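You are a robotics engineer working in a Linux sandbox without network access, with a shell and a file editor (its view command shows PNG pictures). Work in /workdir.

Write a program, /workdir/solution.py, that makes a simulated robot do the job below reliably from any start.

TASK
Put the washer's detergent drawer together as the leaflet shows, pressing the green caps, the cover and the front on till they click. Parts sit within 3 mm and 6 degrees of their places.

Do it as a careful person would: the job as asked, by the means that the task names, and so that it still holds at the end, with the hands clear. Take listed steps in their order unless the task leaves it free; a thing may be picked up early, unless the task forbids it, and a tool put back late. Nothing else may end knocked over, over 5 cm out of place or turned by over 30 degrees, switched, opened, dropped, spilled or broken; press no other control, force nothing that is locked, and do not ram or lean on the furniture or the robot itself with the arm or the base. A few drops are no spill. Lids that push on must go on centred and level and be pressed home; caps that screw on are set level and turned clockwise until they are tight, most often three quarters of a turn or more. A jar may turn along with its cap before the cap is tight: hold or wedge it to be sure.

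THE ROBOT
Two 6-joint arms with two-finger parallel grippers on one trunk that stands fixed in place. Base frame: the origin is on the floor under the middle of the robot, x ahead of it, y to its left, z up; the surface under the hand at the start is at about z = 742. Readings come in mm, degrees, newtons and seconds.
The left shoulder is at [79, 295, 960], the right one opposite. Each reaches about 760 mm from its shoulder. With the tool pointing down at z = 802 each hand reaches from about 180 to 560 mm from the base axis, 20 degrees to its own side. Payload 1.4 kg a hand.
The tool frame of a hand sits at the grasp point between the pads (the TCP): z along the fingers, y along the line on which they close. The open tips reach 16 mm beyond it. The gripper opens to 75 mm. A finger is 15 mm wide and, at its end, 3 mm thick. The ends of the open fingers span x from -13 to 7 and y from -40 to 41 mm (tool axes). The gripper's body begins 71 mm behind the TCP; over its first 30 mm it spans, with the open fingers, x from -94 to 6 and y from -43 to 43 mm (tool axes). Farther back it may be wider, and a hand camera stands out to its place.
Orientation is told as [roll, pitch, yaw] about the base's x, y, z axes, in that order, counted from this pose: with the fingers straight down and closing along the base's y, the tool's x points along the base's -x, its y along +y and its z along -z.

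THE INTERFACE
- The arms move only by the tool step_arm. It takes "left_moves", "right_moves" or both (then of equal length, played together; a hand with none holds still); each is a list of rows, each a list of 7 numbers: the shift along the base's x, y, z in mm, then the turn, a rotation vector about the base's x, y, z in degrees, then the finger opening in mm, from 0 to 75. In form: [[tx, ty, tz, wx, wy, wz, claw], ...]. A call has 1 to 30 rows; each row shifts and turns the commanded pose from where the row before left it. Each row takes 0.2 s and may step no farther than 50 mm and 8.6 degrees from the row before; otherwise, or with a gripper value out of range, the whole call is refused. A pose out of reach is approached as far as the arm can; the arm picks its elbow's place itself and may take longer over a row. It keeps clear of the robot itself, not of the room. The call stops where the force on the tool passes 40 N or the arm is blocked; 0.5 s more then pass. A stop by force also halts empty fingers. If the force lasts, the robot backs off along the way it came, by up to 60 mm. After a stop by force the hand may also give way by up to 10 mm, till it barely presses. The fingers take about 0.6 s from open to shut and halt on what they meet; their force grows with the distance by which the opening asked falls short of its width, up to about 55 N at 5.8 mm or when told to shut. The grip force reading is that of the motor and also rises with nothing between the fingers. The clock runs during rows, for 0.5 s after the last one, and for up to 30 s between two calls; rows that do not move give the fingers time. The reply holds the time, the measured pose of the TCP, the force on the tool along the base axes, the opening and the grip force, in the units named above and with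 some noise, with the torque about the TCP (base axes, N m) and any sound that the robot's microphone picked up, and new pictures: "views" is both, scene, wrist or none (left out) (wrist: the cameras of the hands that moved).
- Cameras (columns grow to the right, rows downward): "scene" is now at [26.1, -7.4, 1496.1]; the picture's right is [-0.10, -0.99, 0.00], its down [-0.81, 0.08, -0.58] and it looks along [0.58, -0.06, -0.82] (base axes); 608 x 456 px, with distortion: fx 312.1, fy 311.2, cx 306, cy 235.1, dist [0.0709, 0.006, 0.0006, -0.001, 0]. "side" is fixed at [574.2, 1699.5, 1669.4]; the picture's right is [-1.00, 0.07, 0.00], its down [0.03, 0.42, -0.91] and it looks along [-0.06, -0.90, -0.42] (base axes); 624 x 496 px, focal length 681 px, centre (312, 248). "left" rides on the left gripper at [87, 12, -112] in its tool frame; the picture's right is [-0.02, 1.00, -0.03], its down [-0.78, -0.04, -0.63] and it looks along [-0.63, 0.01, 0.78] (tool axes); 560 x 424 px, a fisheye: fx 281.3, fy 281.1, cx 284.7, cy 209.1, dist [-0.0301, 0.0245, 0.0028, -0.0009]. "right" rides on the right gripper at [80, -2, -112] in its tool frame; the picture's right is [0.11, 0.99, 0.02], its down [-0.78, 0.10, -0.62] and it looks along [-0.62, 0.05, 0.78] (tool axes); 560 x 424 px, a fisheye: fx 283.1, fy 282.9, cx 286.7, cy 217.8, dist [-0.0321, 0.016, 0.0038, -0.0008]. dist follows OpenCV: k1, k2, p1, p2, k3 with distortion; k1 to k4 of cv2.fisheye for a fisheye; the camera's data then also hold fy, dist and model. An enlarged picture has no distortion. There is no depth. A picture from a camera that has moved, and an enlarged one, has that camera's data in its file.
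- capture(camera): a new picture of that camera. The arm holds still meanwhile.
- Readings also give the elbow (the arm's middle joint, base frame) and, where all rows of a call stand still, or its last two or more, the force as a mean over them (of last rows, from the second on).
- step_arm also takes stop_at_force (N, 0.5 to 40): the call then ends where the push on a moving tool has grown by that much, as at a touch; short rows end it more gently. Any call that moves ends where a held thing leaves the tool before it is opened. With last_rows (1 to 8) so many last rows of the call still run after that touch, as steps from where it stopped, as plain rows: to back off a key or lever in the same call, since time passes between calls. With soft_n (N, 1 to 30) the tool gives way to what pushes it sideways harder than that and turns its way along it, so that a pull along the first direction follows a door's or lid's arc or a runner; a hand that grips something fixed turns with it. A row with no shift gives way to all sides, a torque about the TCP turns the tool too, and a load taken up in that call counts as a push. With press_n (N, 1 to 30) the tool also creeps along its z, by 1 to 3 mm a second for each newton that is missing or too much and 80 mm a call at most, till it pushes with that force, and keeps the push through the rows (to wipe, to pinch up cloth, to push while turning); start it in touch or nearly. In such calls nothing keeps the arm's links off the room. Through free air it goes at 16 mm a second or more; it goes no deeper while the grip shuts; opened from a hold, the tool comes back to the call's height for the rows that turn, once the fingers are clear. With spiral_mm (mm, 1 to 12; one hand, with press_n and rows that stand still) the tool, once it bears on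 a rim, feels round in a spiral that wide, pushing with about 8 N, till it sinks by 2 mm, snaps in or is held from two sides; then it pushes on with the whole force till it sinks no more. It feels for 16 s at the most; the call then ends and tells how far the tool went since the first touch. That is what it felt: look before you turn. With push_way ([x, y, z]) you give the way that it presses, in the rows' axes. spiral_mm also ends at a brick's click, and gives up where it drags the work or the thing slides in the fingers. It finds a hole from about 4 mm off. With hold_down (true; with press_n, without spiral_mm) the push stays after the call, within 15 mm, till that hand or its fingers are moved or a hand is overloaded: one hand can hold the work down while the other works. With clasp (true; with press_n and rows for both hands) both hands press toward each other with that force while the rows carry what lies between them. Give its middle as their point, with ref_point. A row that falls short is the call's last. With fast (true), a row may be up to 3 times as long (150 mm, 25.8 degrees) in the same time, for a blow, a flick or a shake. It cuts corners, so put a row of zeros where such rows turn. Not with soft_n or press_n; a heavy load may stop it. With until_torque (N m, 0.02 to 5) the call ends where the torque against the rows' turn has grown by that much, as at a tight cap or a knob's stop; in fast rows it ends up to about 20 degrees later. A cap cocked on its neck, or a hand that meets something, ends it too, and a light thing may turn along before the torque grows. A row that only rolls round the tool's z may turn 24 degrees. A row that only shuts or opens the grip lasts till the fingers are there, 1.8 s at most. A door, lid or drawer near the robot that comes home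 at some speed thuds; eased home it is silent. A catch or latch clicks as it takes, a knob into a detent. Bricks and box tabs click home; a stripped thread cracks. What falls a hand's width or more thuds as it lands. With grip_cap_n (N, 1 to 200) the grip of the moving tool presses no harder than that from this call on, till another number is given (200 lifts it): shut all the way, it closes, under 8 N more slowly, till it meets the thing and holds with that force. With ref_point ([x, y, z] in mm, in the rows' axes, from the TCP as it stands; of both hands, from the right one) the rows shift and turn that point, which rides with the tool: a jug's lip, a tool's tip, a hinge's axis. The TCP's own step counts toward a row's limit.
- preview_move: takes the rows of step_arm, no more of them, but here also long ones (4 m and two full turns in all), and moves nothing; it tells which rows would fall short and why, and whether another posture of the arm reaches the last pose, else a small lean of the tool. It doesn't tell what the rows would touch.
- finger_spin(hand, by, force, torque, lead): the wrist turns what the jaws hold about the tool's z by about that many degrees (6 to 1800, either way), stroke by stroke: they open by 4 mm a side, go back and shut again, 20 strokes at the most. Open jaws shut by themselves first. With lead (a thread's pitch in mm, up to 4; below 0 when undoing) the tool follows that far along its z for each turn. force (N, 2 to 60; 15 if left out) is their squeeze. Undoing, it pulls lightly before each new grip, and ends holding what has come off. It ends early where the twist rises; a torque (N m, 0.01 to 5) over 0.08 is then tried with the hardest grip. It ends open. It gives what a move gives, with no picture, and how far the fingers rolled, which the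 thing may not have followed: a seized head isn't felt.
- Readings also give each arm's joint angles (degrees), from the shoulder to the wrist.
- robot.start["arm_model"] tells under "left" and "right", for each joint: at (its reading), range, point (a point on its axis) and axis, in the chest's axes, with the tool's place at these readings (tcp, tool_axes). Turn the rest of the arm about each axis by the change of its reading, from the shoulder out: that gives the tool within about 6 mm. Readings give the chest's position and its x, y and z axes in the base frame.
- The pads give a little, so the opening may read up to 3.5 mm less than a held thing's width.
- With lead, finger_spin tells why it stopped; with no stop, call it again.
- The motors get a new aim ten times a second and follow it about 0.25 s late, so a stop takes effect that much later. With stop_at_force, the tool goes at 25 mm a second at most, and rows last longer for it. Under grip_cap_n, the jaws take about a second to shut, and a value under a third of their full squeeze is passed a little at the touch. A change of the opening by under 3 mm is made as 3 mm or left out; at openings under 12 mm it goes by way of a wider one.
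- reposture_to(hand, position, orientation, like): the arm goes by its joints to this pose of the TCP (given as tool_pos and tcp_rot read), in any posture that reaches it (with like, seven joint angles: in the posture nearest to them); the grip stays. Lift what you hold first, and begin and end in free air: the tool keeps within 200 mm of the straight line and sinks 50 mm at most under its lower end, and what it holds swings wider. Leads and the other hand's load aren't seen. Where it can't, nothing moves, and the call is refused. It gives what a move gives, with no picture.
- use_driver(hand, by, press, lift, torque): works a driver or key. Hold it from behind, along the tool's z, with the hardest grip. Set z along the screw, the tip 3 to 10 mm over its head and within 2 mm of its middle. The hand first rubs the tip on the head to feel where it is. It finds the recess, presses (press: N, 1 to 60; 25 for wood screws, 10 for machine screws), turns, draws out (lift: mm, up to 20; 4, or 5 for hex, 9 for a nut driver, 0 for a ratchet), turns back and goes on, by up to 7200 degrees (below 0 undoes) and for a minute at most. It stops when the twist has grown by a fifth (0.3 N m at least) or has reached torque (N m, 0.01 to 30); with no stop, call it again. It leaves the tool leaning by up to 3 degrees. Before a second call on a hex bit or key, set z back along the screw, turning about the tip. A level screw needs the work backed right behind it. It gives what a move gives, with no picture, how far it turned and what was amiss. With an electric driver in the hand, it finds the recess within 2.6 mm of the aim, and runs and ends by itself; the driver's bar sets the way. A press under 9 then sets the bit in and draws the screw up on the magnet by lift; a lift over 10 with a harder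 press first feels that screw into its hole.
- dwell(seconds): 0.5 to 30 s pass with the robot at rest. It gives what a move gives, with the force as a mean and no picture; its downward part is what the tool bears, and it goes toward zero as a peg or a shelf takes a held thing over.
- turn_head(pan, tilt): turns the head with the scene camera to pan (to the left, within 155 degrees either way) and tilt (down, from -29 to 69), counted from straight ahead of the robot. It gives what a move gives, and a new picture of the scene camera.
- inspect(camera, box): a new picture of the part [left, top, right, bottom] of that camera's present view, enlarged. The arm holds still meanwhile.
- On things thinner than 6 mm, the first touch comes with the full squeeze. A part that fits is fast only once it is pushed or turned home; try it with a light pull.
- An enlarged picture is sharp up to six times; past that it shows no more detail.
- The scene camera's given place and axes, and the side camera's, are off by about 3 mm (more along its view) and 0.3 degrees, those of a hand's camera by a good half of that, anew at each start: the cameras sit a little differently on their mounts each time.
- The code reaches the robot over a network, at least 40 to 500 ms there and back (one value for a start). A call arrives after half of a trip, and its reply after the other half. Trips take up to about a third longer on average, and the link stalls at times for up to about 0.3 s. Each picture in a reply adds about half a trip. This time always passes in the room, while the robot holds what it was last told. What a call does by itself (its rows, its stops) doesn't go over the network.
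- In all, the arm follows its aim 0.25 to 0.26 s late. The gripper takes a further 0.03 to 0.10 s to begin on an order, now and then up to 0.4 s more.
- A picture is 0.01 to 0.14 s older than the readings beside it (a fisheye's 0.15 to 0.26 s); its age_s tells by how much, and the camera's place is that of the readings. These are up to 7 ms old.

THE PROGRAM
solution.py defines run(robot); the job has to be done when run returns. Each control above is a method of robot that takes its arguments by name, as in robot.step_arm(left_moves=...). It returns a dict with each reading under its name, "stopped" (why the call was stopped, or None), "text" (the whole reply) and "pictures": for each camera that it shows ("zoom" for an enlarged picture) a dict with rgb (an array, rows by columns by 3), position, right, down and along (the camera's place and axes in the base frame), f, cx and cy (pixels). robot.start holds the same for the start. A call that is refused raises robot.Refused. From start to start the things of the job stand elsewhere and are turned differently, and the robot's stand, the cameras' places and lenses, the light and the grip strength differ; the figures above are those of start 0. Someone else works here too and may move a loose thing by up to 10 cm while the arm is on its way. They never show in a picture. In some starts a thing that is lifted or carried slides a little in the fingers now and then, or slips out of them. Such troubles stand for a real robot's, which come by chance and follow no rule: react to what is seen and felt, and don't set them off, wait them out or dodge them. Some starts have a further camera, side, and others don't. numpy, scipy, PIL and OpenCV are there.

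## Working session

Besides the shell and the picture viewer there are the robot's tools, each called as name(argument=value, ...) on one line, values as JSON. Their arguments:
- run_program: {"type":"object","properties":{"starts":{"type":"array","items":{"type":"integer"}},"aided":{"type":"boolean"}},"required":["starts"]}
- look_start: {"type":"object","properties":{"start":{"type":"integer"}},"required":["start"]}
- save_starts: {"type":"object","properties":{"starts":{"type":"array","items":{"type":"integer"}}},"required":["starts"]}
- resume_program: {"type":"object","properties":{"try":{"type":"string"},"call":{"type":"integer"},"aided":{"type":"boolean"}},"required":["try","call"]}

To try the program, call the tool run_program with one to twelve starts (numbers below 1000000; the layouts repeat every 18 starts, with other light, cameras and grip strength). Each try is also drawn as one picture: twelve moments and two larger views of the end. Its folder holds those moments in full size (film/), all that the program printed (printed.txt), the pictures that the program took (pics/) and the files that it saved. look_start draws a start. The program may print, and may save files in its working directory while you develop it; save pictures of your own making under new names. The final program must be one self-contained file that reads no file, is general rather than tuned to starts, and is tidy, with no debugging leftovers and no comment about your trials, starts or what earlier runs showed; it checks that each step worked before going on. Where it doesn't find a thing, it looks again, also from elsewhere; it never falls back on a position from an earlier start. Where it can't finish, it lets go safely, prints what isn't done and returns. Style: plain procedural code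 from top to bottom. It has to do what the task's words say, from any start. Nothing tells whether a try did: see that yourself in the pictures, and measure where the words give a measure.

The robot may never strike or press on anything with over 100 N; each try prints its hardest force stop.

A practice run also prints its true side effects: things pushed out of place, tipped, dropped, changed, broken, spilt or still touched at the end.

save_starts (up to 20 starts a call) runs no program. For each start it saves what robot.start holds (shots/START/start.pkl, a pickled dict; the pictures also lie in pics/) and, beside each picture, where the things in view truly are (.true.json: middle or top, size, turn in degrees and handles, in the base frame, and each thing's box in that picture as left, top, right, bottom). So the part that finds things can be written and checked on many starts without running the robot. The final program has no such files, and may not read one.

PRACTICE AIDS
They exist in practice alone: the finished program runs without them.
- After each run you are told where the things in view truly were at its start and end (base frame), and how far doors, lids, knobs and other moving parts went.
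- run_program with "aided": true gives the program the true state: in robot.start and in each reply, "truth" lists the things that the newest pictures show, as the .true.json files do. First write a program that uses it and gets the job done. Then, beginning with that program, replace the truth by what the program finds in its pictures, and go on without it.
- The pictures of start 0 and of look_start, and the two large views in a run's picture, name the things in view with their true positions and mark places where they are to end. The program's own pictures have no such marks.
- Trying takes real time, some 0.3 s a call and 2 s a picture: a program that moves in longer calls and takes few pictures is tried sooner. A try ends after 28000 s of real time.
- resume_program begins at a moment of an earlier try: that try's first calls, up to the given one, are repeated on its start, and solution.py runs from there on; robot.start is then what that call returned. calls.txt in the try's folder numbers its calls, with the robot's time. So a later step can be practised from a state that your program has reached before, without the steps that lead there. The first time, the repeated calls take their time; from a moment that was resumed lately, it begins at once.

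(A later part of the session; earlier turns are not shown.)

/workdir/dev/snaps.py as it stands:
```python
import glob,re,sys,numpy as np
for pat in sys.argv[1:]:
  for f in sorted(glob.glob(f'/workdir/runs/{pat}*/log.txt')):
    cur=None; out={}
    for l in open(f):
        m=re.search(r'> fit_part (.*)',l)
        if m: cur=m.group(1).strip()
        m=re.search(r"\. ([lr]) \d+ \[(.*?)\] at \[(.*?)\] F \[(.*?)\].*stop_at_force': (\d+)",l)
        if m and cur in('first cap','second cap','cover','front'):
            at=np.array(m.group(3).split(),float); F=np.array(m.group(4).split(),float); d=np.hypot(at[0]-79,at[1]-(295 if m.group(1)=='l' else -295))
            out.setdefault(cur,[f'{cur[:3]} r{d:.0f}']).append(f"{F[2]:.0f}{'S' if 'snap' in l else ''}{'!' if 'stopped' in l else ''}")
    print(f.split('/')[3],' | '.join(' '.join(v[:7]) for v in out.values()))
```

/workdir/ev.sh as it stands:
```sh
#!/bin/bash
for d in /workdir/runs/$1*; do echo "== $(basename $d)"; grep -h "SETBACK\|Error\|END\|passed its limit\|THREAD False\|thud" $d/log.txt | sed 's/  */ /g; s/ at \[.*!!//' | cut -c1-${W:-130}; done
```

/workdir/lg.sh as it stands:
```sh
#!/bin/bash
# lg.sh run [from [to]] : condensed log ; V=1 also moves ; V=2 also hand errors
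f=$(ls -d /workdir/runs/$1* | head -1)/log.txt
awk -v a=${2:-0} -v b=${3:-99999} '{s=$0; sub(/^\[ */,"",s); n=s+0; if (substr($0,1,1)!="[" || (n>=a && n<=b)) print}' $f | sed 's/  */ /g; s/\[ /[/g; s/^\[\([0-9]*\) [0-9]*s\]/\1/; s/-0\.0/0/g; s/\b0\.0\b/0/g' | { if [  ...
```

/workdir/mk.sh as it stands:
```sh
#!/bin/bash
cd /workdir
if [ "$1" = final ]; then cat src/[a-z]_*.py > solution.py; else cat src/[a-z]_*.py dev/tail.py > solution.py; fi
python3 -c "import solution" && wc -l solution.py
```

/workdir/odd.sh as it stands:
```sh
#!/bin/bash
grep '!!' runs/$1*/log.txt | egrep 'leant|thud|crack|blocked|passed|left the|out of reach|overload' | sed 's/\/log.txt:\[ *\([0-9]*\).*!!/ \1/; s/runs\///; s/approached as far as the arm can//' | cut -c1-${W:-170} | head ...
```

run_program(starts=[89,82,84,85,86,95])

```text
start 89: the program ran to its end; ended at 1000 s after 450 calls; force stops 0; side effects: none; picture: runs/025_start89/film.png
truly, at the start (base frame, mm): detergent drawer shell middle [518.0, -124.0, 769.0], turned 176.0 degrees; softener cup middle [606.0, 71.0, 771.0], turned -114.0 degrees; bleach cup middle [620.0, 146.0, 771.0], turned 4.0 degrees; liquid gate middle [534.0, -339.0, 779.0], turned 77.0 degrees; powder sieve middle [542.0, 101.0, 778.0], turned -10.0 degrees; siphon cap middle [537.0, 182.0, 776.0], turned -122.0 degrees; siphon cap middle [556.0, 154.0, 776.0], turned -117.0 degrees; cup cover middle [472.0, -309.0, 762.0], turned 91.0 degrees; drawer front middle [582.0, -349.0, 781.0], turned 77.0 degrees; grey panel tray middle [516.0, -335.0, 752.0], turned -103.0 degrees; green t-shirt middle [651.0, 405.0, 780.0], its own corners (two of the hem, then the upper outer ends) [[572.0, 418.0, 748.0], [649.0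, 428.0, 746.0], [659.0, 305.0, 746.0], [599.0, 483.0, 747.0]], the middle of its top edge [739.0, 343.0, 746.0], 17% lying open; carousel arm middle [488.0, 399.0, 582.0], turned -94.0 degrees
truly, at the end (base frame, mm): detergent drawer shell middle [359.0, -9.0, 769.0], turned -135.0 degrees; softener cup middle [418.0, -34.0, 771.0], turned -135.0 degrees; bleach cup middle [380.0, -72.0, 771.0], turned -135.0 degrees; liquid gate middle [338.0, 12.0, 779.0], turned 45.0 degrees; powder sieve middle [318.0, 32.0, 778.0], turned -139.0 degrees; siphon cap middle [425.0, -41.0, 783.0], turned 117.0 degrees; siphon cap middle [387.0, -79.0, 783.0], turned -31.0 degrees; cup cover middle [401.0, -51.0, 799.0], turned -135.0 degrees; drawer front middle [293.0, 58.0, 778.0], turned -135.0 degrees; grey panel tray middle [520.0, -335.0, 752.0], turned -103.0 degrees
calls 450 cpu 164s wall 1273s

start 82: the program ran to its end; ended at 882 s after 429 calls; force stops 0; side effects: none; picture: runs/025_start82/film.png
truly, at the start (base frame, mm): detergent drawer shell middle [562.0, 140.0, 773.0], turned -96.0 degrees; softener cup middle [561.0, 347.0, 775.0], turned 37.0 degrees; bleach cup middle [518.0, 413.0, 775.0], turned 75.0 degrees; liquid gate middle [558.0, -79.0, 783.0], turned 105.0 degrees; powder sieve middle [485.0, 299.0, 782.0], turned -21.0 degrees; siphon cap middle [426.0, 407.0, 780.0], turned -86.0 degrees; siphon cap middle [482.0, 356.0, 780.0], turned 105.0 degrees; cup cover middle [500.0, -116.0, 765.0], turned 97.0 degrees; drawer front middle [605.0, -67.0, 785.0], turned -75.0 degrees; grey cup tray middle [512.0, 367.0, 757.0], turned -73.0 degrees; green t-shirt middle [535.0, 670.0, 783.0], its own corners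 (two of the hem, then the upper outer ends) [[455.0, 671.0, 751.0], [530.0, 692.0, 749.0], [556.0, 572.0, 749.0], [473.0, 740.0, 751.0]], the middle of its top edge [630.0, 621.0, 749.0], 17% lying open; grey panel tray middle [540.0, -84.0, 756.0], turned -75.0 degrees
truly, at the end (base frame, mm): detergent drawer shell middle [335.0, 56.0, 773.0], turned -136.0 degrees; softener cup middle [396.0, 30.0, 775.0], turned -136.0 degrees; bleach cup middle [355.0, -10.0, 775.0], turned -136.0 degrees; liquid gate middle [314.0, 77.0, 783.0], turned 44.0 degrees; powder sieve middle [294.0, 99.0, 782.0], turned -42.0 degrees; siphon cap middle [362.0, -17.0, 787.0], turned -137.0 degrees; siphon cap middle [403.0, 22.0, 787.0], turned 65.0 degrees; cup cover middle [377.0, 12.0, 804.0], turned -136.0 degrees; drawer front middle [268.0, 125.0, 782.0], turned -136.0 degrees; carousel arm middle [343.0, 642.0, 586.0], turned -88.0 degrees; grey cup tray middle [512.0, 367.0, 757.0], turned -73.0 degrees; carousel arm middle [378.0, 643.0, 586.0], turned -88.0 degrees; green t-shirt middle [535.0, 670.0, 783.0], its own corners (two of the hem, then the upper outer ends) [[455.0, 671.0, 751.0], [530.0, 692.0, 749.0], [556.0, 572.0, 749.0], [473.0, 740.0, 751.0]], the middle of its top edge [630.0, 621.0, 749.0], 17% lying open
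calls 429 cpu 145s wall 1201s

start 84: the program ran to its end; ended at 939 s after 402 calls; force stops 0; side effects: none; picture: runs/025_start84/film.png
truly, at the start (base frame, mm): detergent drawer shell middle [545.0, 95.0, 765.0], turned 130.0 degrees; softener cup middle [494.0, 265.0, 767.0], turned -73.0 degrees; bleach cup middle [495.0, 349.0, 767.0], turned 43.0 degrees; liquid gate middle [555.0, -227.0, 775.0], turned 98.0 degrees; powder sieve middle [401.0, 246.0, 774.0], turned -175.0 degrees; siphon cap middle [409.0, 340.0, 772.0], turned -62.0 degrees; siphon cap middle [426.0, 299.0, 772.0], turned -20.0 degrees; cup cover middle [494.0, -225.0, 758.0], turned -75.0 degrees; drawer front middle [615.0, -202.0, 777.0], turned -77.0 degrees; grey cup tray middle [459.0, 306.0, 749.0], turned -91.0 degrees; grey panel tray middle [550.0, -217.0, 748.0], turned -77.0 degrees
truly, at the end (base frame, mm): detergent drawer shell middle [320.0, 19.0, 765.0], turned 44.0 degrees; softener cup middle [260.0, 46.0, 767.0], turned 44.0 degrees; bleach cup middle [279.0, 208.0, 763.0], turned 143.0 degrees; liquid gate middle [555.0, -227.0, 775.0], turned 98.0 degrees; powder sieve middle [401.0, 246.0, 774.0], turned -175.0 degrees; siphon cap middle [273.0, 200.0, 775.0], turned -22.0 degrees; siphon cap middle [253.0, 53.0, 779.0], turned -61.0 degrees; cup cover middle [494.0, -225.0, 758.0], turned -75.0 degrees; drawer front middle [615.0, -202.0, 777.0], turned -77.0 degrees; green t-shirt middle [469.0, 631.0, 776.0], its own corners (two of the hem, then the upper outer ends) [[389.0, 626.0, 744.0], [462.0, 653.0, 742.0], [499.0, 535.0, 741.0], [402.0, 696.0, 743.0]], the middle of its top edge [568.0, 590.0, 742.0], 17% lying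 open; carousel arm middle [279.0, 587.0, 579.0], turned -83.0 degrees; carousel arm middle [314.0, 592.0, 579.0], turned -83.0 degrees; carousel arm middle [349.0, 596.0, 579.0], turned -83.0 degrees; carousel arm middle [384.0, 600.0, 579.0], turned -83.0 degrees; grey cup tray middle [459.0, 306.0, 749.0], turned -91.0 degrees
Stopped because the bleach cup is not where it was expected. Not fitted: second cap, cover, sieve, gate, front.
calls 402 cpu 310s wall 1366s

start 85: the program ran to its end; ended at 821 s after 397 calls; force stops 0; side effects: none; picture: runs/025_start85/film.png
truly, at the start (base frame, mm): detergent drawer shell middle [529.0, 139.0, 773.0], turned 56.0 degrees; softener cup middle [509.0, 319.0, 775.0], turned -84.0 degrees; bleach cup middle [448.0, 398.0, 775.0], turned -116.0 degrees; liquid gate middle [560.0, -125.0, 783.0], turned 99.0 degrees; powder sieve middle [434.0, 277.0, 782.0], turned -97.0 degrees; siphon cap middle [371.0, 364.0, 780.0], turned -130.0 degrees; siphon cap middle [385.0, 340.0, 780.0], turned 127.0 degrees; cup cover middle [494.0, -117.0, 766.0], turned -74.0 degrees; drawer front middle [588.0, -127.0, 785.0], turned 98.0 degrees; grey cup tray middle [448.0, 347.0, 757.0], turned -67.0 degrees; grey panel tray middle [542.0, -128.0, 756.0], turned -81.0 degrees; green t-shirt middle [481.0, 678.0, 784.0], its own corners (two of the hem, then the upper outer ends) [[401.0, 675.0, 752.0], [475.0, 700.0, 750.0], [509.0, 582.0, 749.0], [415.0, 744.0, 751.0]], the middle of its top edge [579.0, 635.0, 750.0], 17% lying open
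truly, at the end (base frame, mm): detergent drawer shell middle [337.0, 7.0, 773.0], turned -135.0 degrees; softener cup middle [397.0, -17.0, 775.0], turned -135.0 degrees; bleach cup middle [358.0, -56.0, 775.0], turned -135.0 degrees; liquid gate middle [316.0, 28.0, 783.0], turned -135.0 degrees; powder sieve middle [295.0, 49.0, 782.0], turned -138.0 degrees; siphon cap middle [365.0, -63.0, 787.0], turned -90.0 degrees; siphon cap middle [404.0, -24.0, 787.0], turned -162.0 degrees; cup cover middle [379.0, -35.0, 803.0], turned -134.0 degrees; drawer front middle [269.0, 74.0, 782.0], turned -135.0 degrees; grey cup tray middle [448.0, 347.0, 757.0], turned -67.0 degrees; green t-shirt middle [481.0, 678.0, 784.0], its own corners (two of the hem, then the upper outer ends) [[401.0, 675.0, 752.0], [475.0, 700.0, 750.0], [509.0, 582.0, 749.0], [415.0, 744.0, 751.0]], the middle of its top edge [579.0, 635.0, 750.0], 17% lying open; carousel arm middle [309.0, 667.0, 586.0], turned -85.0 degrees; carousel arm middle [343.0, 670.0, 586.0], turned -85.0 degrees; carousel arm middle [376.0, 673.0, 586.0], turned -85.0 degrees
calls 397 cpu 145s wall 1144s

start 86: the program ran to its end; ended at 867 s after 407 calls; force stops 0; side effects: none; picture: runs/025_start86/film.png
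truly, at the start (base frame, mm): detergent drawer shell middle [528.0, 170.0, 760.0], turned -97.0 degrees; softener cup middle [488.0, 321.0, 762.0], turned -172.0 degrees; bleach cup middle [512.0, 400.0, 762.0], turned 91.0 degrees; liquid gate middle [490.0, -195.0, 770.0], turned 85.0 degrees; powder sieve middle [420.0, 315.0, 769.0], turned 148.0 degrees; siphon cap middle [401.0, 413.0, 767.0], turned 165.0 degrees; siphon cap middle [412.0, 379.0, 767.0], turned -34.0 degrees; cup cover middle [423.0, -181.0, 753.0], turned 91.0 degrees; drawer front middle [554.0, -178.0, 772.0], turned -90.0 degrees; grey cup tray middle [467.0, 353.0, 744.0], turned -87.0 degrees; grey panel tray middle [487.0, -177.0, 743.0], turned -90.0 degrees; green t-shirt middle [513.0, 657.0, 771.0], its own corners (two of the hem, then the upper outer ends) [[433.0, 661.0, 739.0], [509.0, 679.0, 737.0], [532.0, 558.0, 736.0], [453.0, 729.0, 738.0]], the middle of its top edge [607.0, 605.0, 737.0], 17% lying open
truly, at the end (base frame, mm): detergent drawer shell middle [336.0, 20.0, 760.0], turned -135.0 degrees; softener cup middle [397.0, -5.0, 762.0], turned -135.0 degrees; bleach cup middle [357.0, -44.0, 762.0], turned -135.0 degrees; liquid gate middle [315.0, 42.0, 770.0], turned 45.0 degrees; powder sieve middle [294.0, 63.0, 769.0], turned 128.0 degrees; siphon cap middle [364.0, -51.0, 774.0], turned 25.0 degrees; siphon cap middle [404.0, -12.0, 774.0], turned 52.0 degrees; cup cover middle [379.0, -23.0, 791.0], turned -135.0 degrees; drawer front middle [268.0, 88.0, 769.0], turned -135.0 degrees; grey cup tray middle [467.0, 353.0, 744.0], turned -87.0 degrees; green t-shirt middle [513.0, 657.0, 771.0], its own corners (two of the hem, then the upper outer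 ends) [[433.0, 661.0, 739.0], [509.0, 679.0, 737.0], [532.0, 558.0, 736.0], [453.0, 729.0, 738.0]], the middle of its top edge [607.0, 605.0, 737.0], 17% lying open; carousel arm middle [344.0, 662.0, 573.0], turned -95.0 degrees
calls 407 cpu 250s wall 1309s

start 95: the program ran to its end; ended at 789 s after 402 calls; force stops 0; side effects: none; picture: runs/025_start95/film.png
truly, at the start (base frame, mm): detergent drawer shell middle [538.0, 49.0, 760.0], turned -180.0 degrees; softener cup middle [510.0, 285.0, 762.0], turned -169.0 degrees; bleach cup middle [491.0, 354.0, 762.0], turned -81.0 degrees; liquid gate middle [537.0, -191.0, 769.0], turned 81.0 degrees; powder sieve middle [451.0, 257.0, 768.0], turned -14.0 degrees; siphon cap middle [427.0, 337.0, 766.0], turned -82.0 degrees; siphon cap middle [429.0, 296.0, 766.0], turned -133.0 degrees; cup cover middle [446.0, -174.0, 752.0], turned 84.0 degrees; drawer front middle [568.0, -197.0, 771.0], turned -92.0 degrees; grey panel tray middle [504.0, -195.0, 743.0], turned -92.0 degrees; green t-shirt middle [549.0, 604.0, 771.0], its own corners (two of the hem, then the upper outer ends) [[469.0, 608.0, 739.0], [544.0, 626.0, 737.0], [567.0, 505.0, 737.0], [489.0, 676.0, 739.0]], the middle of its top edge [642.0, 551.0, 737.0], 17% lying open; grey cup tray middle [484.0, 312.0, 744.0], turned -76.0 degrees
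truly, at the end (base frame, mm): detergent drawer shell middle [332.0, -13.0, 760.0], turned -134.0 degrees; softener cup middle [390.0, -36.0, 762.0], turned -134.0 degrees; bleach cup middle [353.0, -74.0, 762.0], turned -135.0 degrees; liquid gate middle [312.0, 7.0, 769.0], turned 45.0 degrees; powder sieve middle [291.0, 27.0, 768.0], turned -59.0 degrees; siphon cap middle [397.0, -43.0, 773.0], turned -54.0 degrees; siphon cap middle [360.0, -81.0, 773.0], turned 90.0 degrees; cup cover middle [373.0, -53.0, 789.0], turned -135.0 degrees; drawer front middle [266.0, 51.0, 768.0], turned -134.0 degrees; grey cup tray middle [484.0, 312.0, 744.0], turned -76.0 degrees; green t-shirt middle [549.0, 604.0, 771.0], its own corners (two of the hem, then the upper outer ends) [[469.0, 608.0, 739.0], [544.0, 626.0, 737.0], [567.0, 505.0, 737.0], [489.0, 676.0, 739.0]], the middle of its top edge [642.0, 551.0, 737.0], 17% lying open
calls 402 cpu 154s wall 1109s
```

```bash
cd /workdir && grep -h "INJECT" runs/025*/log.txt; ./ev.sh 025; python3 dev/snaps.py 025; ./odd.sh 025 | head -20
```

```text
[  0     0s] INJECT ('insert', 'gate')
[  0     0s] INJECT ('insert', 'softener cup')
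[  0     0s] INJECT ('insert', 'cover')
[  0     0s] INJECT ('fit', 'front')
[  0     0s] INJECT ('fit', 'cover')
[  0     0s] INJECT ('insert', 'bleach cup')
== 025_start82
[243 509s] SETBACK fit_part the cover had to be set down for a new grip
[327 656s] SETBACK insert injected
[429 882s] END cpu 145s wall 1201s
== 025_start84
[ 72 175s] SETBACK insert injected
[237 449s] SETBACK insert the second cap is not in its place
[265 504s] SETBACK insert the bleach cup is not where it was expected
[280 552s] SETBACK insert the bleach cup is not where it was expected
[313 627s] SETBACK insert the bleach cup is not where it was expected
[324 669s] SETBACK insert the bleach cup is not where it was expected
[335 712s] SETBACK insert the bleach cup is not where it was expected
[379 818s] SETBACK insert the bleach cup is not where it was expected
[390 875s] SETBACK insert the bleach cup is not where it was expected
[402 938s] END cpu 310s wall 1366s
== 025_start85
[220 452s] SETBACK insert injected
[397 821s] END cpu 145s wall 1144s
== 025_start86
[407 867s] END cpu 250s wall 1309s
== 025_start89
[ 50 150s] SETBACK pick the fingers missed the shell
[450 1000s] END cpu 164s wall 1273s
== 025_start95
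[112 240s] SETBACK insert injected
[402 789s] END cpu 154s wall 1109s
025_start82 fir r408 1! 21S | sec r393 1! 18S 23 2! 5! | cov r376 1! 0S! | fro r464 -1! 14S 18 2! 3!
025_start84 fir r311 1! 3S! | sec r303 0! 1S! 0! 1! 3!
025_start85 fir r463 1! 16S | sec r452 1! 18S 22 29 3! | cov r405 0S! | fro r431 0S! 16 22 28 3!
025_start86 fir r490 0! 15S | sec r466 2! 15S 20 25 29 | cov r478 2! 17S | fro r432 -1! 16S 21 26 4!
025_start89 fir r413 -0! 15S | sec r409 1! 17S 22 28 4! | cov r415 0! 2S! | fro r420 -0S! 15 22 1! 4!
025_start95 fir r464 1! 15S | sec r471 12 15S 21 26 3! | cov r393 1S! | fro r402 -0S! 18 24 0! 4!
025_start84 181 left hand out of reach, : row 1 (row 1: the arm would meet the other arm; short by 6.0 mm and 0.0 degrees)
```

```bash
cd /workdir && n=$(grep -m1 "fit_part second cap" runs/025_start84/log.txt | sed 's/^\[ *\([0-9]*\).*/\1/'); V=1 ./lg.sh 025_start84 $((n+14)) $((n+90)) | grep -v "^[0-9]* shell" | cut -c1-190
```

```text
212 . r 8 [35.1 43.7 -1.9] at [485.9 -44.1 925.9] F [-2.9 -1.1 -0.2] o 75.0 0 
214 REG ['right', 'left'] {'shell': 0.85, 'bleach cup': 0.89, 'second cap': 0.81} (0.9s)
214 bleach cup [313.7 67.9 748.1 -0.7 0.6 43.5] moved [-0.2 -0.9 1.1 0.6 -0.8 0] VS SEAT [-0.8 0 0.6 -0.1 0.5 -0.3]
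214 second cap [313.6 72.3 826.5 1.8 3.6 134.5] moved [0.3 0 -0.4 0.2 0 -0.1] VS SEAT [2.1 -7.6 71.3 1.2 2.9 91.0]
215 . l 2 [-3.5 -0.5 -4.4] at [304.5 85.7 872.0] F [-4.7 6.1 -0.8] o 13.4 44.3 
216 . l 3 [-0.2 1.3 -8.5] at [305.2 86.9 864.5] F [0.2 0.7 1.2] o 13.4 44.4 
217 . l 3 [-0.7 0.6 -10.0] at [305.3 87.0 856.6] F [-0.2 -0.5 0.7] o 13.4 43.8 
219 REG ['right', 'left'] {'shell': 0.87, 'bleach cup': 0.88, 'second cap': 0.86} (0.9s)
219 bleach cup [314.3 67.9 748.3 -1.1 0.3 43.7] moved [0.2 -0.4 0.2 -0.4 -0.3 0.2] VS SEAT [-0.6 -0.4 0.8 -0.5 0.2 -0.1]
219 second cap [307.9 73.4 803.2 0.8 1.1 133.6] moved [-0.3 0 0.4 0 -0.1 -0.2] VS SEAT [-1.2 -2.7 47.9 0.6 0 89.9]
220 . l 2 [-0.6 1.3 -6.1] at [305.4 88.1 849.2] F [0.4 0.5 1.4] o 13.4 43.9 
221 . l 2 [-0.7 0.3 -2.7] at [304.1 88.3 847.0] F [-0.4 -0.1 0.8] o 13.4 44.0 
222 . l 2 [0.1 0.2 -2.7] at [304.5 88.9 844.2] F [-0.3 0.1 -0.1] o 13.4 43.9 
223 . l 13 [-0.3 -0.1 -9.0] at [303.9 89.0 835.1] F [-0.1 0.1 0.3] o 13.4 43.2 
223 THREAD True 4 [0.3 0.2 2.5 0.4] [-0.3 0.2 -6.6 0.1]
224 . l 2 [0 0 -1.5] at [304.1 89.0 833.7] F [-0.9 -0.8 1.1] o 13.4 43.8 
226 REG ['right', 'left'] {'shell': 0.86, 'bleach cup': 0.89, 'second cap': 0.84} (0.8s)
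226 bleach cup [314.6 67.4 748.3 -1.2 0.3 43.8] moved [-0.2 -0.5 0 -0.1 0 0.1] VS SEAT [-0.7 -1.0 0.8 -0.6 0.2 0.1]
226 second cap [307.8 75.3 780.0 0 1.4 133.7] moved [-0.5 0.3 0.4 -0.3 -0.2 0] VS SEAT [0.4 -0.2 24.8 -0.3 0.2 89.9]
227 . l 16 [-0.3 0.1 -57.5] at [302.6 90.5 810.9] F [0 0 0.2] o 13.4 43.5 {'stop_at_force': 14} !! stopped in row 14 (left hand)
227 lower -> 1.7249319700351862
228 . l 14 [1.0 -1.6 -50.6] at [301.0 91.9 810.2] F [1.6 -2.6 0.7] o 13.4 43.4 {'stop_at_force': 22} !! heard: snap | stopped in row 11 (left hand)
228 lower -> 0.8275663896333754
229 . l 18 [2.5 -2.9 -65.8] at [296.0 94.5 810.8] F [1.4 -0.8 0.5] o 13.4 43.9 {'stop_at_force': 26} !! stopped in row 13 (left hand)
229 lower -> 1.2030547577310244
230 . l 22 [7.3 -5.5 -86.2] at [296.2 95.7 810.4] F [2.5 -1.8 0.9] o 13.4 44.2 {'stop_at_force': 30} !! stopped in row 14 (left hand)
230 lower -> 0.6823644345895445
231 . l 22 [7.0 -6.6 -110.6] at [291.4 100.4 810.4] F [0.8 -0.6 3.1] o 13.4 43.3 {'stop_at_force': 34} !! stopped in row 13 (left hand)
231 lower -> 0.2631055021367956
233 REG ['right', 'left'] {'shell': 0.62, 'bleach cup': 0.75, 'second cap': 0.76} (2.0s)
233 bleach cup [311.5 67.0 749.0 -1.4 -0.2 44.8] moved [-0.1 0 0.7 0.4 -0.2 0.8] VS SEAT [-0.9 -0.9 1.5 -0.2 -0.1 0.8]
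233 second cap [293.6 88.9 752.7 -0.2 -7.3 133.4] moved [-0.5 0.3 4.3 -0.6 4.6 0] VS SEAT [2.8 18.0 -2.8 0 -8.7 88.6]
233 > release left 25
234 . l 4 [0 0 0] at [294.8 97.4 804.5] F [-1.4 1.0 0.7] o 25.3 0 {'grip_cap_n': 200} 
235 . l 6 [3.8 -3.4 29.2] at [300.2 92.8 829.7] F [1.3 -0.3 -1.4] o 25.3 0.1 
237 REG ['right', 'left'] {'shell': 0.79, 'bleach cup': 0.85, 'second cap': 0.76} (1.5s)
237 bleach cup [306.1 75.5 748.1 -1.3 0.3 43.9] moved [0.3 0.5 -0.9 -0.3 0.3 -0.8] VS SEAT [-0.6 -0.5 0.6 -0.5 0.2 0]
237 second cap [294.7 88.7 755.5 -0.7 -6.8 133.4] moved [1.1 -0.2 2.8 0 -0.7 -0.1] VS SEAT [1.0 7.3 0.6 -0.9 -8.1 89.5]
237 SETBACK insert the second cap is not in its place
237 > locate shell
238 . r 30 [-270.6 -479.3 29.4] at [217.1 -524.4 954.3] F [0.7 0.9 -1.3] o 75.0 0 
239 . r 7 [-64.5 -0.6 -1.4] at [152.6 -526.7 953.6] F [1.0 -1.5 1.2] o 75.0 0.1 
240 . l 30 [-141.0 419.5 110.3] at [161.8 512.9 941.4] F [1.6 1.5 -0.4] o 25.3 0 
241 . l 1 [0 0 0] at [161.9 512.9 941.4] F [0.6 1.4 0.4] o 25.3 0.1 
242 CONFIRM shell scene [] [0.85, 0.51, 0.84, 0.51] [322.6 15.1 744.7 -0.5 -0.1 44.0] 0.999 o242_shell.jpg (0.6s)
242 > locate second cap
243 CONFIRM second cap scene [] [0.53, 0.54] [291.5 92.0 755.9 -0.7 -6.7 132.9] 0.999 o243_secondcap.jpg (0.1s)
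244 search second cap 1 (0.3s)
245 CONFIRM second cap scene [0.98, 0.95, 0.88, 0.54, 0.22] [0.81, 0.81] [299.1 88.3 746.2 0 -0.1 9.4] 0.999 o245_secondcap.jpg (0.1s)
245 > fit_part second cap
245 PLAN left cost 14 lean 0 w 15 pick 14/23 put 0/25 end [295.4 86.3 755.5 -1.0 0.2 44.0]
245 > pick second cap
246 . l 30 [142.0 -412.5 -97.3] at [300.9 100.4 847.0] F [0.2 0.3 -0.4] o 75.0 0.1 
247 . l 3 [-1.9 -3.0 -0.7] at [298.9 97.9 846.7] F [-0.8 1.0 0.1] o 75.0 0 
248 REG ['left'] {'second cap': 0.79} (0.2s)
248 second cap [298.4 88.1 746.7 0.1 -0.1 9.2] moved [-0.7 -0.2 0.5 0.1 0 -0.1] VS SEAT [3.4 -0.6 -8.8 0.9 0.4 -34.7]
249 . l 2 [-3.9 -0.4 -4.6] at [295.3 96.5 841.5] F [-0.7 0.6 -0.5] o 40.0 0 
250 REG ['left'] {'second cap': 0.83} (0.1s)
250 second cap [298.4 88.2 746.9 0.1 -0.1 9.1] moved [0 0.1 0.2 0.1 0 -0.1] VS SEAT [3.5 -0.6 -8.7 1.0 0.3 -34.8]
251 . l 2 [-0.3 2.2 -3.0] at [294.7 98.2 838.1] F [-1.4 0.9 0.6] o 23.0 0.1 
252 . l 2 [0 0.9 -6.5] at [296.3 98.3 832.9] F [0.2 0.4 -0.2] o 23.0 0.2 
253 . l 3 [-1.0 0.9 -12.6] at [295.2 98.7 821.2] F [0 1.6 0.8] o 23.0 0.1 
254 . l 2 [-0.4 0.7 -6.8] at [294.3 99.4 813.1] F [1.2 0 0.8] o 23.0 0.1 
255 . l 2 [0.2 0.2 -4.1] at [294.4 99.7 809.4] F [1.0 -0.4 0.9] o 23.0 0.1 
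256 . l 4 [0 0 0] at [294.4 99.8 809.4] F [0.4 1.1 2.3] o 13.4 43.8 {'grip_cap_n': 45} 
257 . l 7 [0 0 25.1] at [293.8 100.6 828.0] F [0.4 1.5 -0.3] o 13.4 43.3 
258 REG ['left'] {'second cap': 0.79} (0.3s)
258 second cap [297.4 88.1 763.9 0 0.7 -95.8] moved [-1.2 0.1 1.0 -0.1 0.2 0] VS SEAT [2.6 -0.2 8.4 -0.6 1.4 -139.8]
258 > insert second cap
259 . l 20 [-0.6 -7.6 47.2] at [293.4 92.2 881.8] F [0.3 0 1.3] o 13.4 43.5 
259 plan_watch (array([475.2, -36.9, 927.8]), array([20.2, 46.1, 44.8, 82.4, -51.7, -81.6])) (0.6s)
260 . r 30 [344.4 363.1 -23.2] at [495.9 -163.5 930.2] F [-7.8 -1.1 -1.8] o 75.0 0.1 
261 . r 8 [-20.8 130.5 -5.1] at [475.3 -32.9 927.7] F [0.2 1.1 0.4] o 75.0 0.1 
263 REG ['right', 'left'] {'shell': 0.74, 'bleach cup': 0, 'second cap': 0.76} (6.2s)
263 bleach cup [303.6 78.6 747.8 -1.1 0.3 44.1] moved [0 0 0 0 0 0] VS SEAT [-0.6 -0.5 0.6 -0.5 0.2 0]
263 second cap [297.2 75.5 827.1 -1.4 -4.4 -45.8] moved [0 -0.4 0.8 0.3 0.6 0] VS SEAT [-7.2 -9.2 72.1 -1.1 -3.3 -89.9]
265 REG ['right', 'left'] {'shell': 0.74, 'bleach cup': 0.54, 'second cap': 0.74} (9.6s)
265 bleach cup [301.8 78.1 754.4 -0.8 -1.2 41.1] moved [-2.1 0.9 6.8 0.3 -1.7 -2.9] VS SEAT [-2.7 0.4 7.4 -0.2 -1.4 -2.9]
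265 second cap [296.6 75.5 827.4 -1.4 -4.0 -45.8] moved [0.3 -0.3 0 0.4 0.3 0.1] VS SEAT [-4.0 -9.6 65.9 -2.6 -3.1 -86.8]
265 SETBACK insert the bleach cup is not where it was expected
265 > locate shell
266 . r 30 [-258.2 -489.2 26.6] at [216.6 -521.7 952.0] F [1.6 -1.6 1.3] o 75.0 0 
267 . r 7 [-65.4 -1.8 -0.4] at [151.8 -524.7 951.6] F [1.0 -0.8 0.6] o 75.0 0 
268 . l 12 [28.3 203.8 9.3] at [322.8 295.4 888.9] F [6.1 -1.5 0.5] o 13.4 43.4 
269 CONFIRM shell scene [] [0.84, 0.5, 0.84, 0.49] [322.6 15.1 744.7 -0.4 -0.1 44.0] 0.999 o269_shell.jpg (0.4s)
269 > fit_part second cap
269 > insert second cap
270 . l 13 [-31.4 -201.1 -10.4] at [289.5 95.6 878.8] F [-0.5 -0.9 0.9] o 13.4 43.5 
270 plan_watch (array([472.8, -38.1, 934.7]), array([20.2, 45.3, 44.7, 83.4, -51.7, -81.6])) (0.5s)
271 . r 30 [341.6 360.6 -17.7] at [492.6 -164.1 936.2] F [2.5 0.1 0.8] o 75.0 0.1 
272 . r 8 [-20.4 129.8 -3.7] at [473.2 -35.4 932.5] F [-2.6 -0.5 0] o 75.0 0.1 
274 REG ['right', 'left'] {'shell': 0.74, 'bleach cup': 0.54, 'second cap': 0.74} (5.3s)
274 bleach cup [300.9 77.5 755.3 -1.3 -1.2 40.7] moved [-0.3 0.1 0.3 -0.7 0.2 -0.4] VS SEAT [-3.0 0.6 7.7 -0.9 -1.3 -3.3]
274 second cap [295.5 80.3 824.9 0.8 -4.7 -48.2] moved [-0.2 0.1 0 -0.2 -0.2 0] VS SEAT [-0.8 -6.0 62.5 -0.4 -3.3 -88.8]
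275 . l 2 [0.9 0.8 -6.5] at [289.5 97.4 870.5] F [-0.8 0 -0.9] o 13.4 43.0 
276 . l 3 [0.3 0.3 -8.3] at [290.4 97.6 862.7] F [-0.8 0.8 0.7] o 13.4 43.6 
278 REG ['right', 'left'] {'shell': 0.73, 'bleach cup': 0, 'second cap': 0.78} (7.0s)
278 bleach cup [301.1 77.5 755.3 -1.3 -1.2 40.7] moved [0 0 0 0 0 0] VS SEAT [-3.0 0.6 7.7 -0.9 -1.3 -3.3]
278 second cap [294.6 84.2 808.0 1.1 -2.1 -49.3] moved [-0.1 0.1 -0.1 0 -0.1 0] VS SEAT [0.6 -1.9 45.7 -0.1 -0.7 -89.9]
280 REG ['right', 'left'] {'shell': 0.75, 'bleach cup': 0.55, 'second cap': 0.75} (9.8s)
280 bleach cup [300.3 83.0 750.8 -4.8 1.6 42.9] moved [3.2 4.4 -4.3 -3.3 2.9 2.2] VS SEAT [0.2 5.0 3.4 -4.3 1.5 -1.0]
280 second cap [294.4 84.3 808.1 1.0 -2.2 -49.4] moved [-0.1 -0.1 0 0.2 -0.2 0] VS SEAT [-5.0 -9.9 50.2 2.4 2.7 -92.3]
280 SETBACK insert the bleach cup is not where it was expected
280 > let_go
281 . r 30 [-256.3 -486.4 22.1] at [217.7 -521.3 953.8] F [1.6 -1.9 -0.4] o 75.0 0.1 
282 . r 7 [-64.9 -2.2 -0.7] at [151.3 -521.8 952.6] F [1.6 -1.3 0.6] o 75.0 0.1 
283 . l 15 [30.2 200.6 25.2] at [319.9 297.8 886.6] F [-1.5 -0.1 -1.1] o 13.4 43.3 
284 > set_down second cap
285 . l 13 [-46.1 -92.4 -69.1] at [275.0 202.9 819.9] F [0.3 -0.5 0.4] o 13.4 43.4 
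286 . l 2 [-0.5 2.8 -7.1] at [272.3 206.2 811.6] F [3.3 -0.8 -0.5] o 13.4 43.3 
287 . l 2 [1.0 0.9 -5.8] at [275.3 207.3 806.2] F [2.2 -1.9 -0.5] o 13.4 43.3 
288 . l 2 [-0.9 0.2 -4.7] at [276.1 207.9 805.0] F [0.3 -2.2 3.7] o 13.4 43.2 
```

```bash
cd /workdir && mv dev/inject.py dev/inject_old.txt && cp -r src src_026 && ./mk.sh && python3 dev/unused.py; awk 'length>120 {print FILENAME": "FNR": "length}' src/*.py; grep -h "heard" runs/02[02]*/log.txt | grep -v stop_at_force | sed 's/.*!!//' | sort | uniq -c
```

```text
1680 solution.py
unused run
attrs never read set()
```

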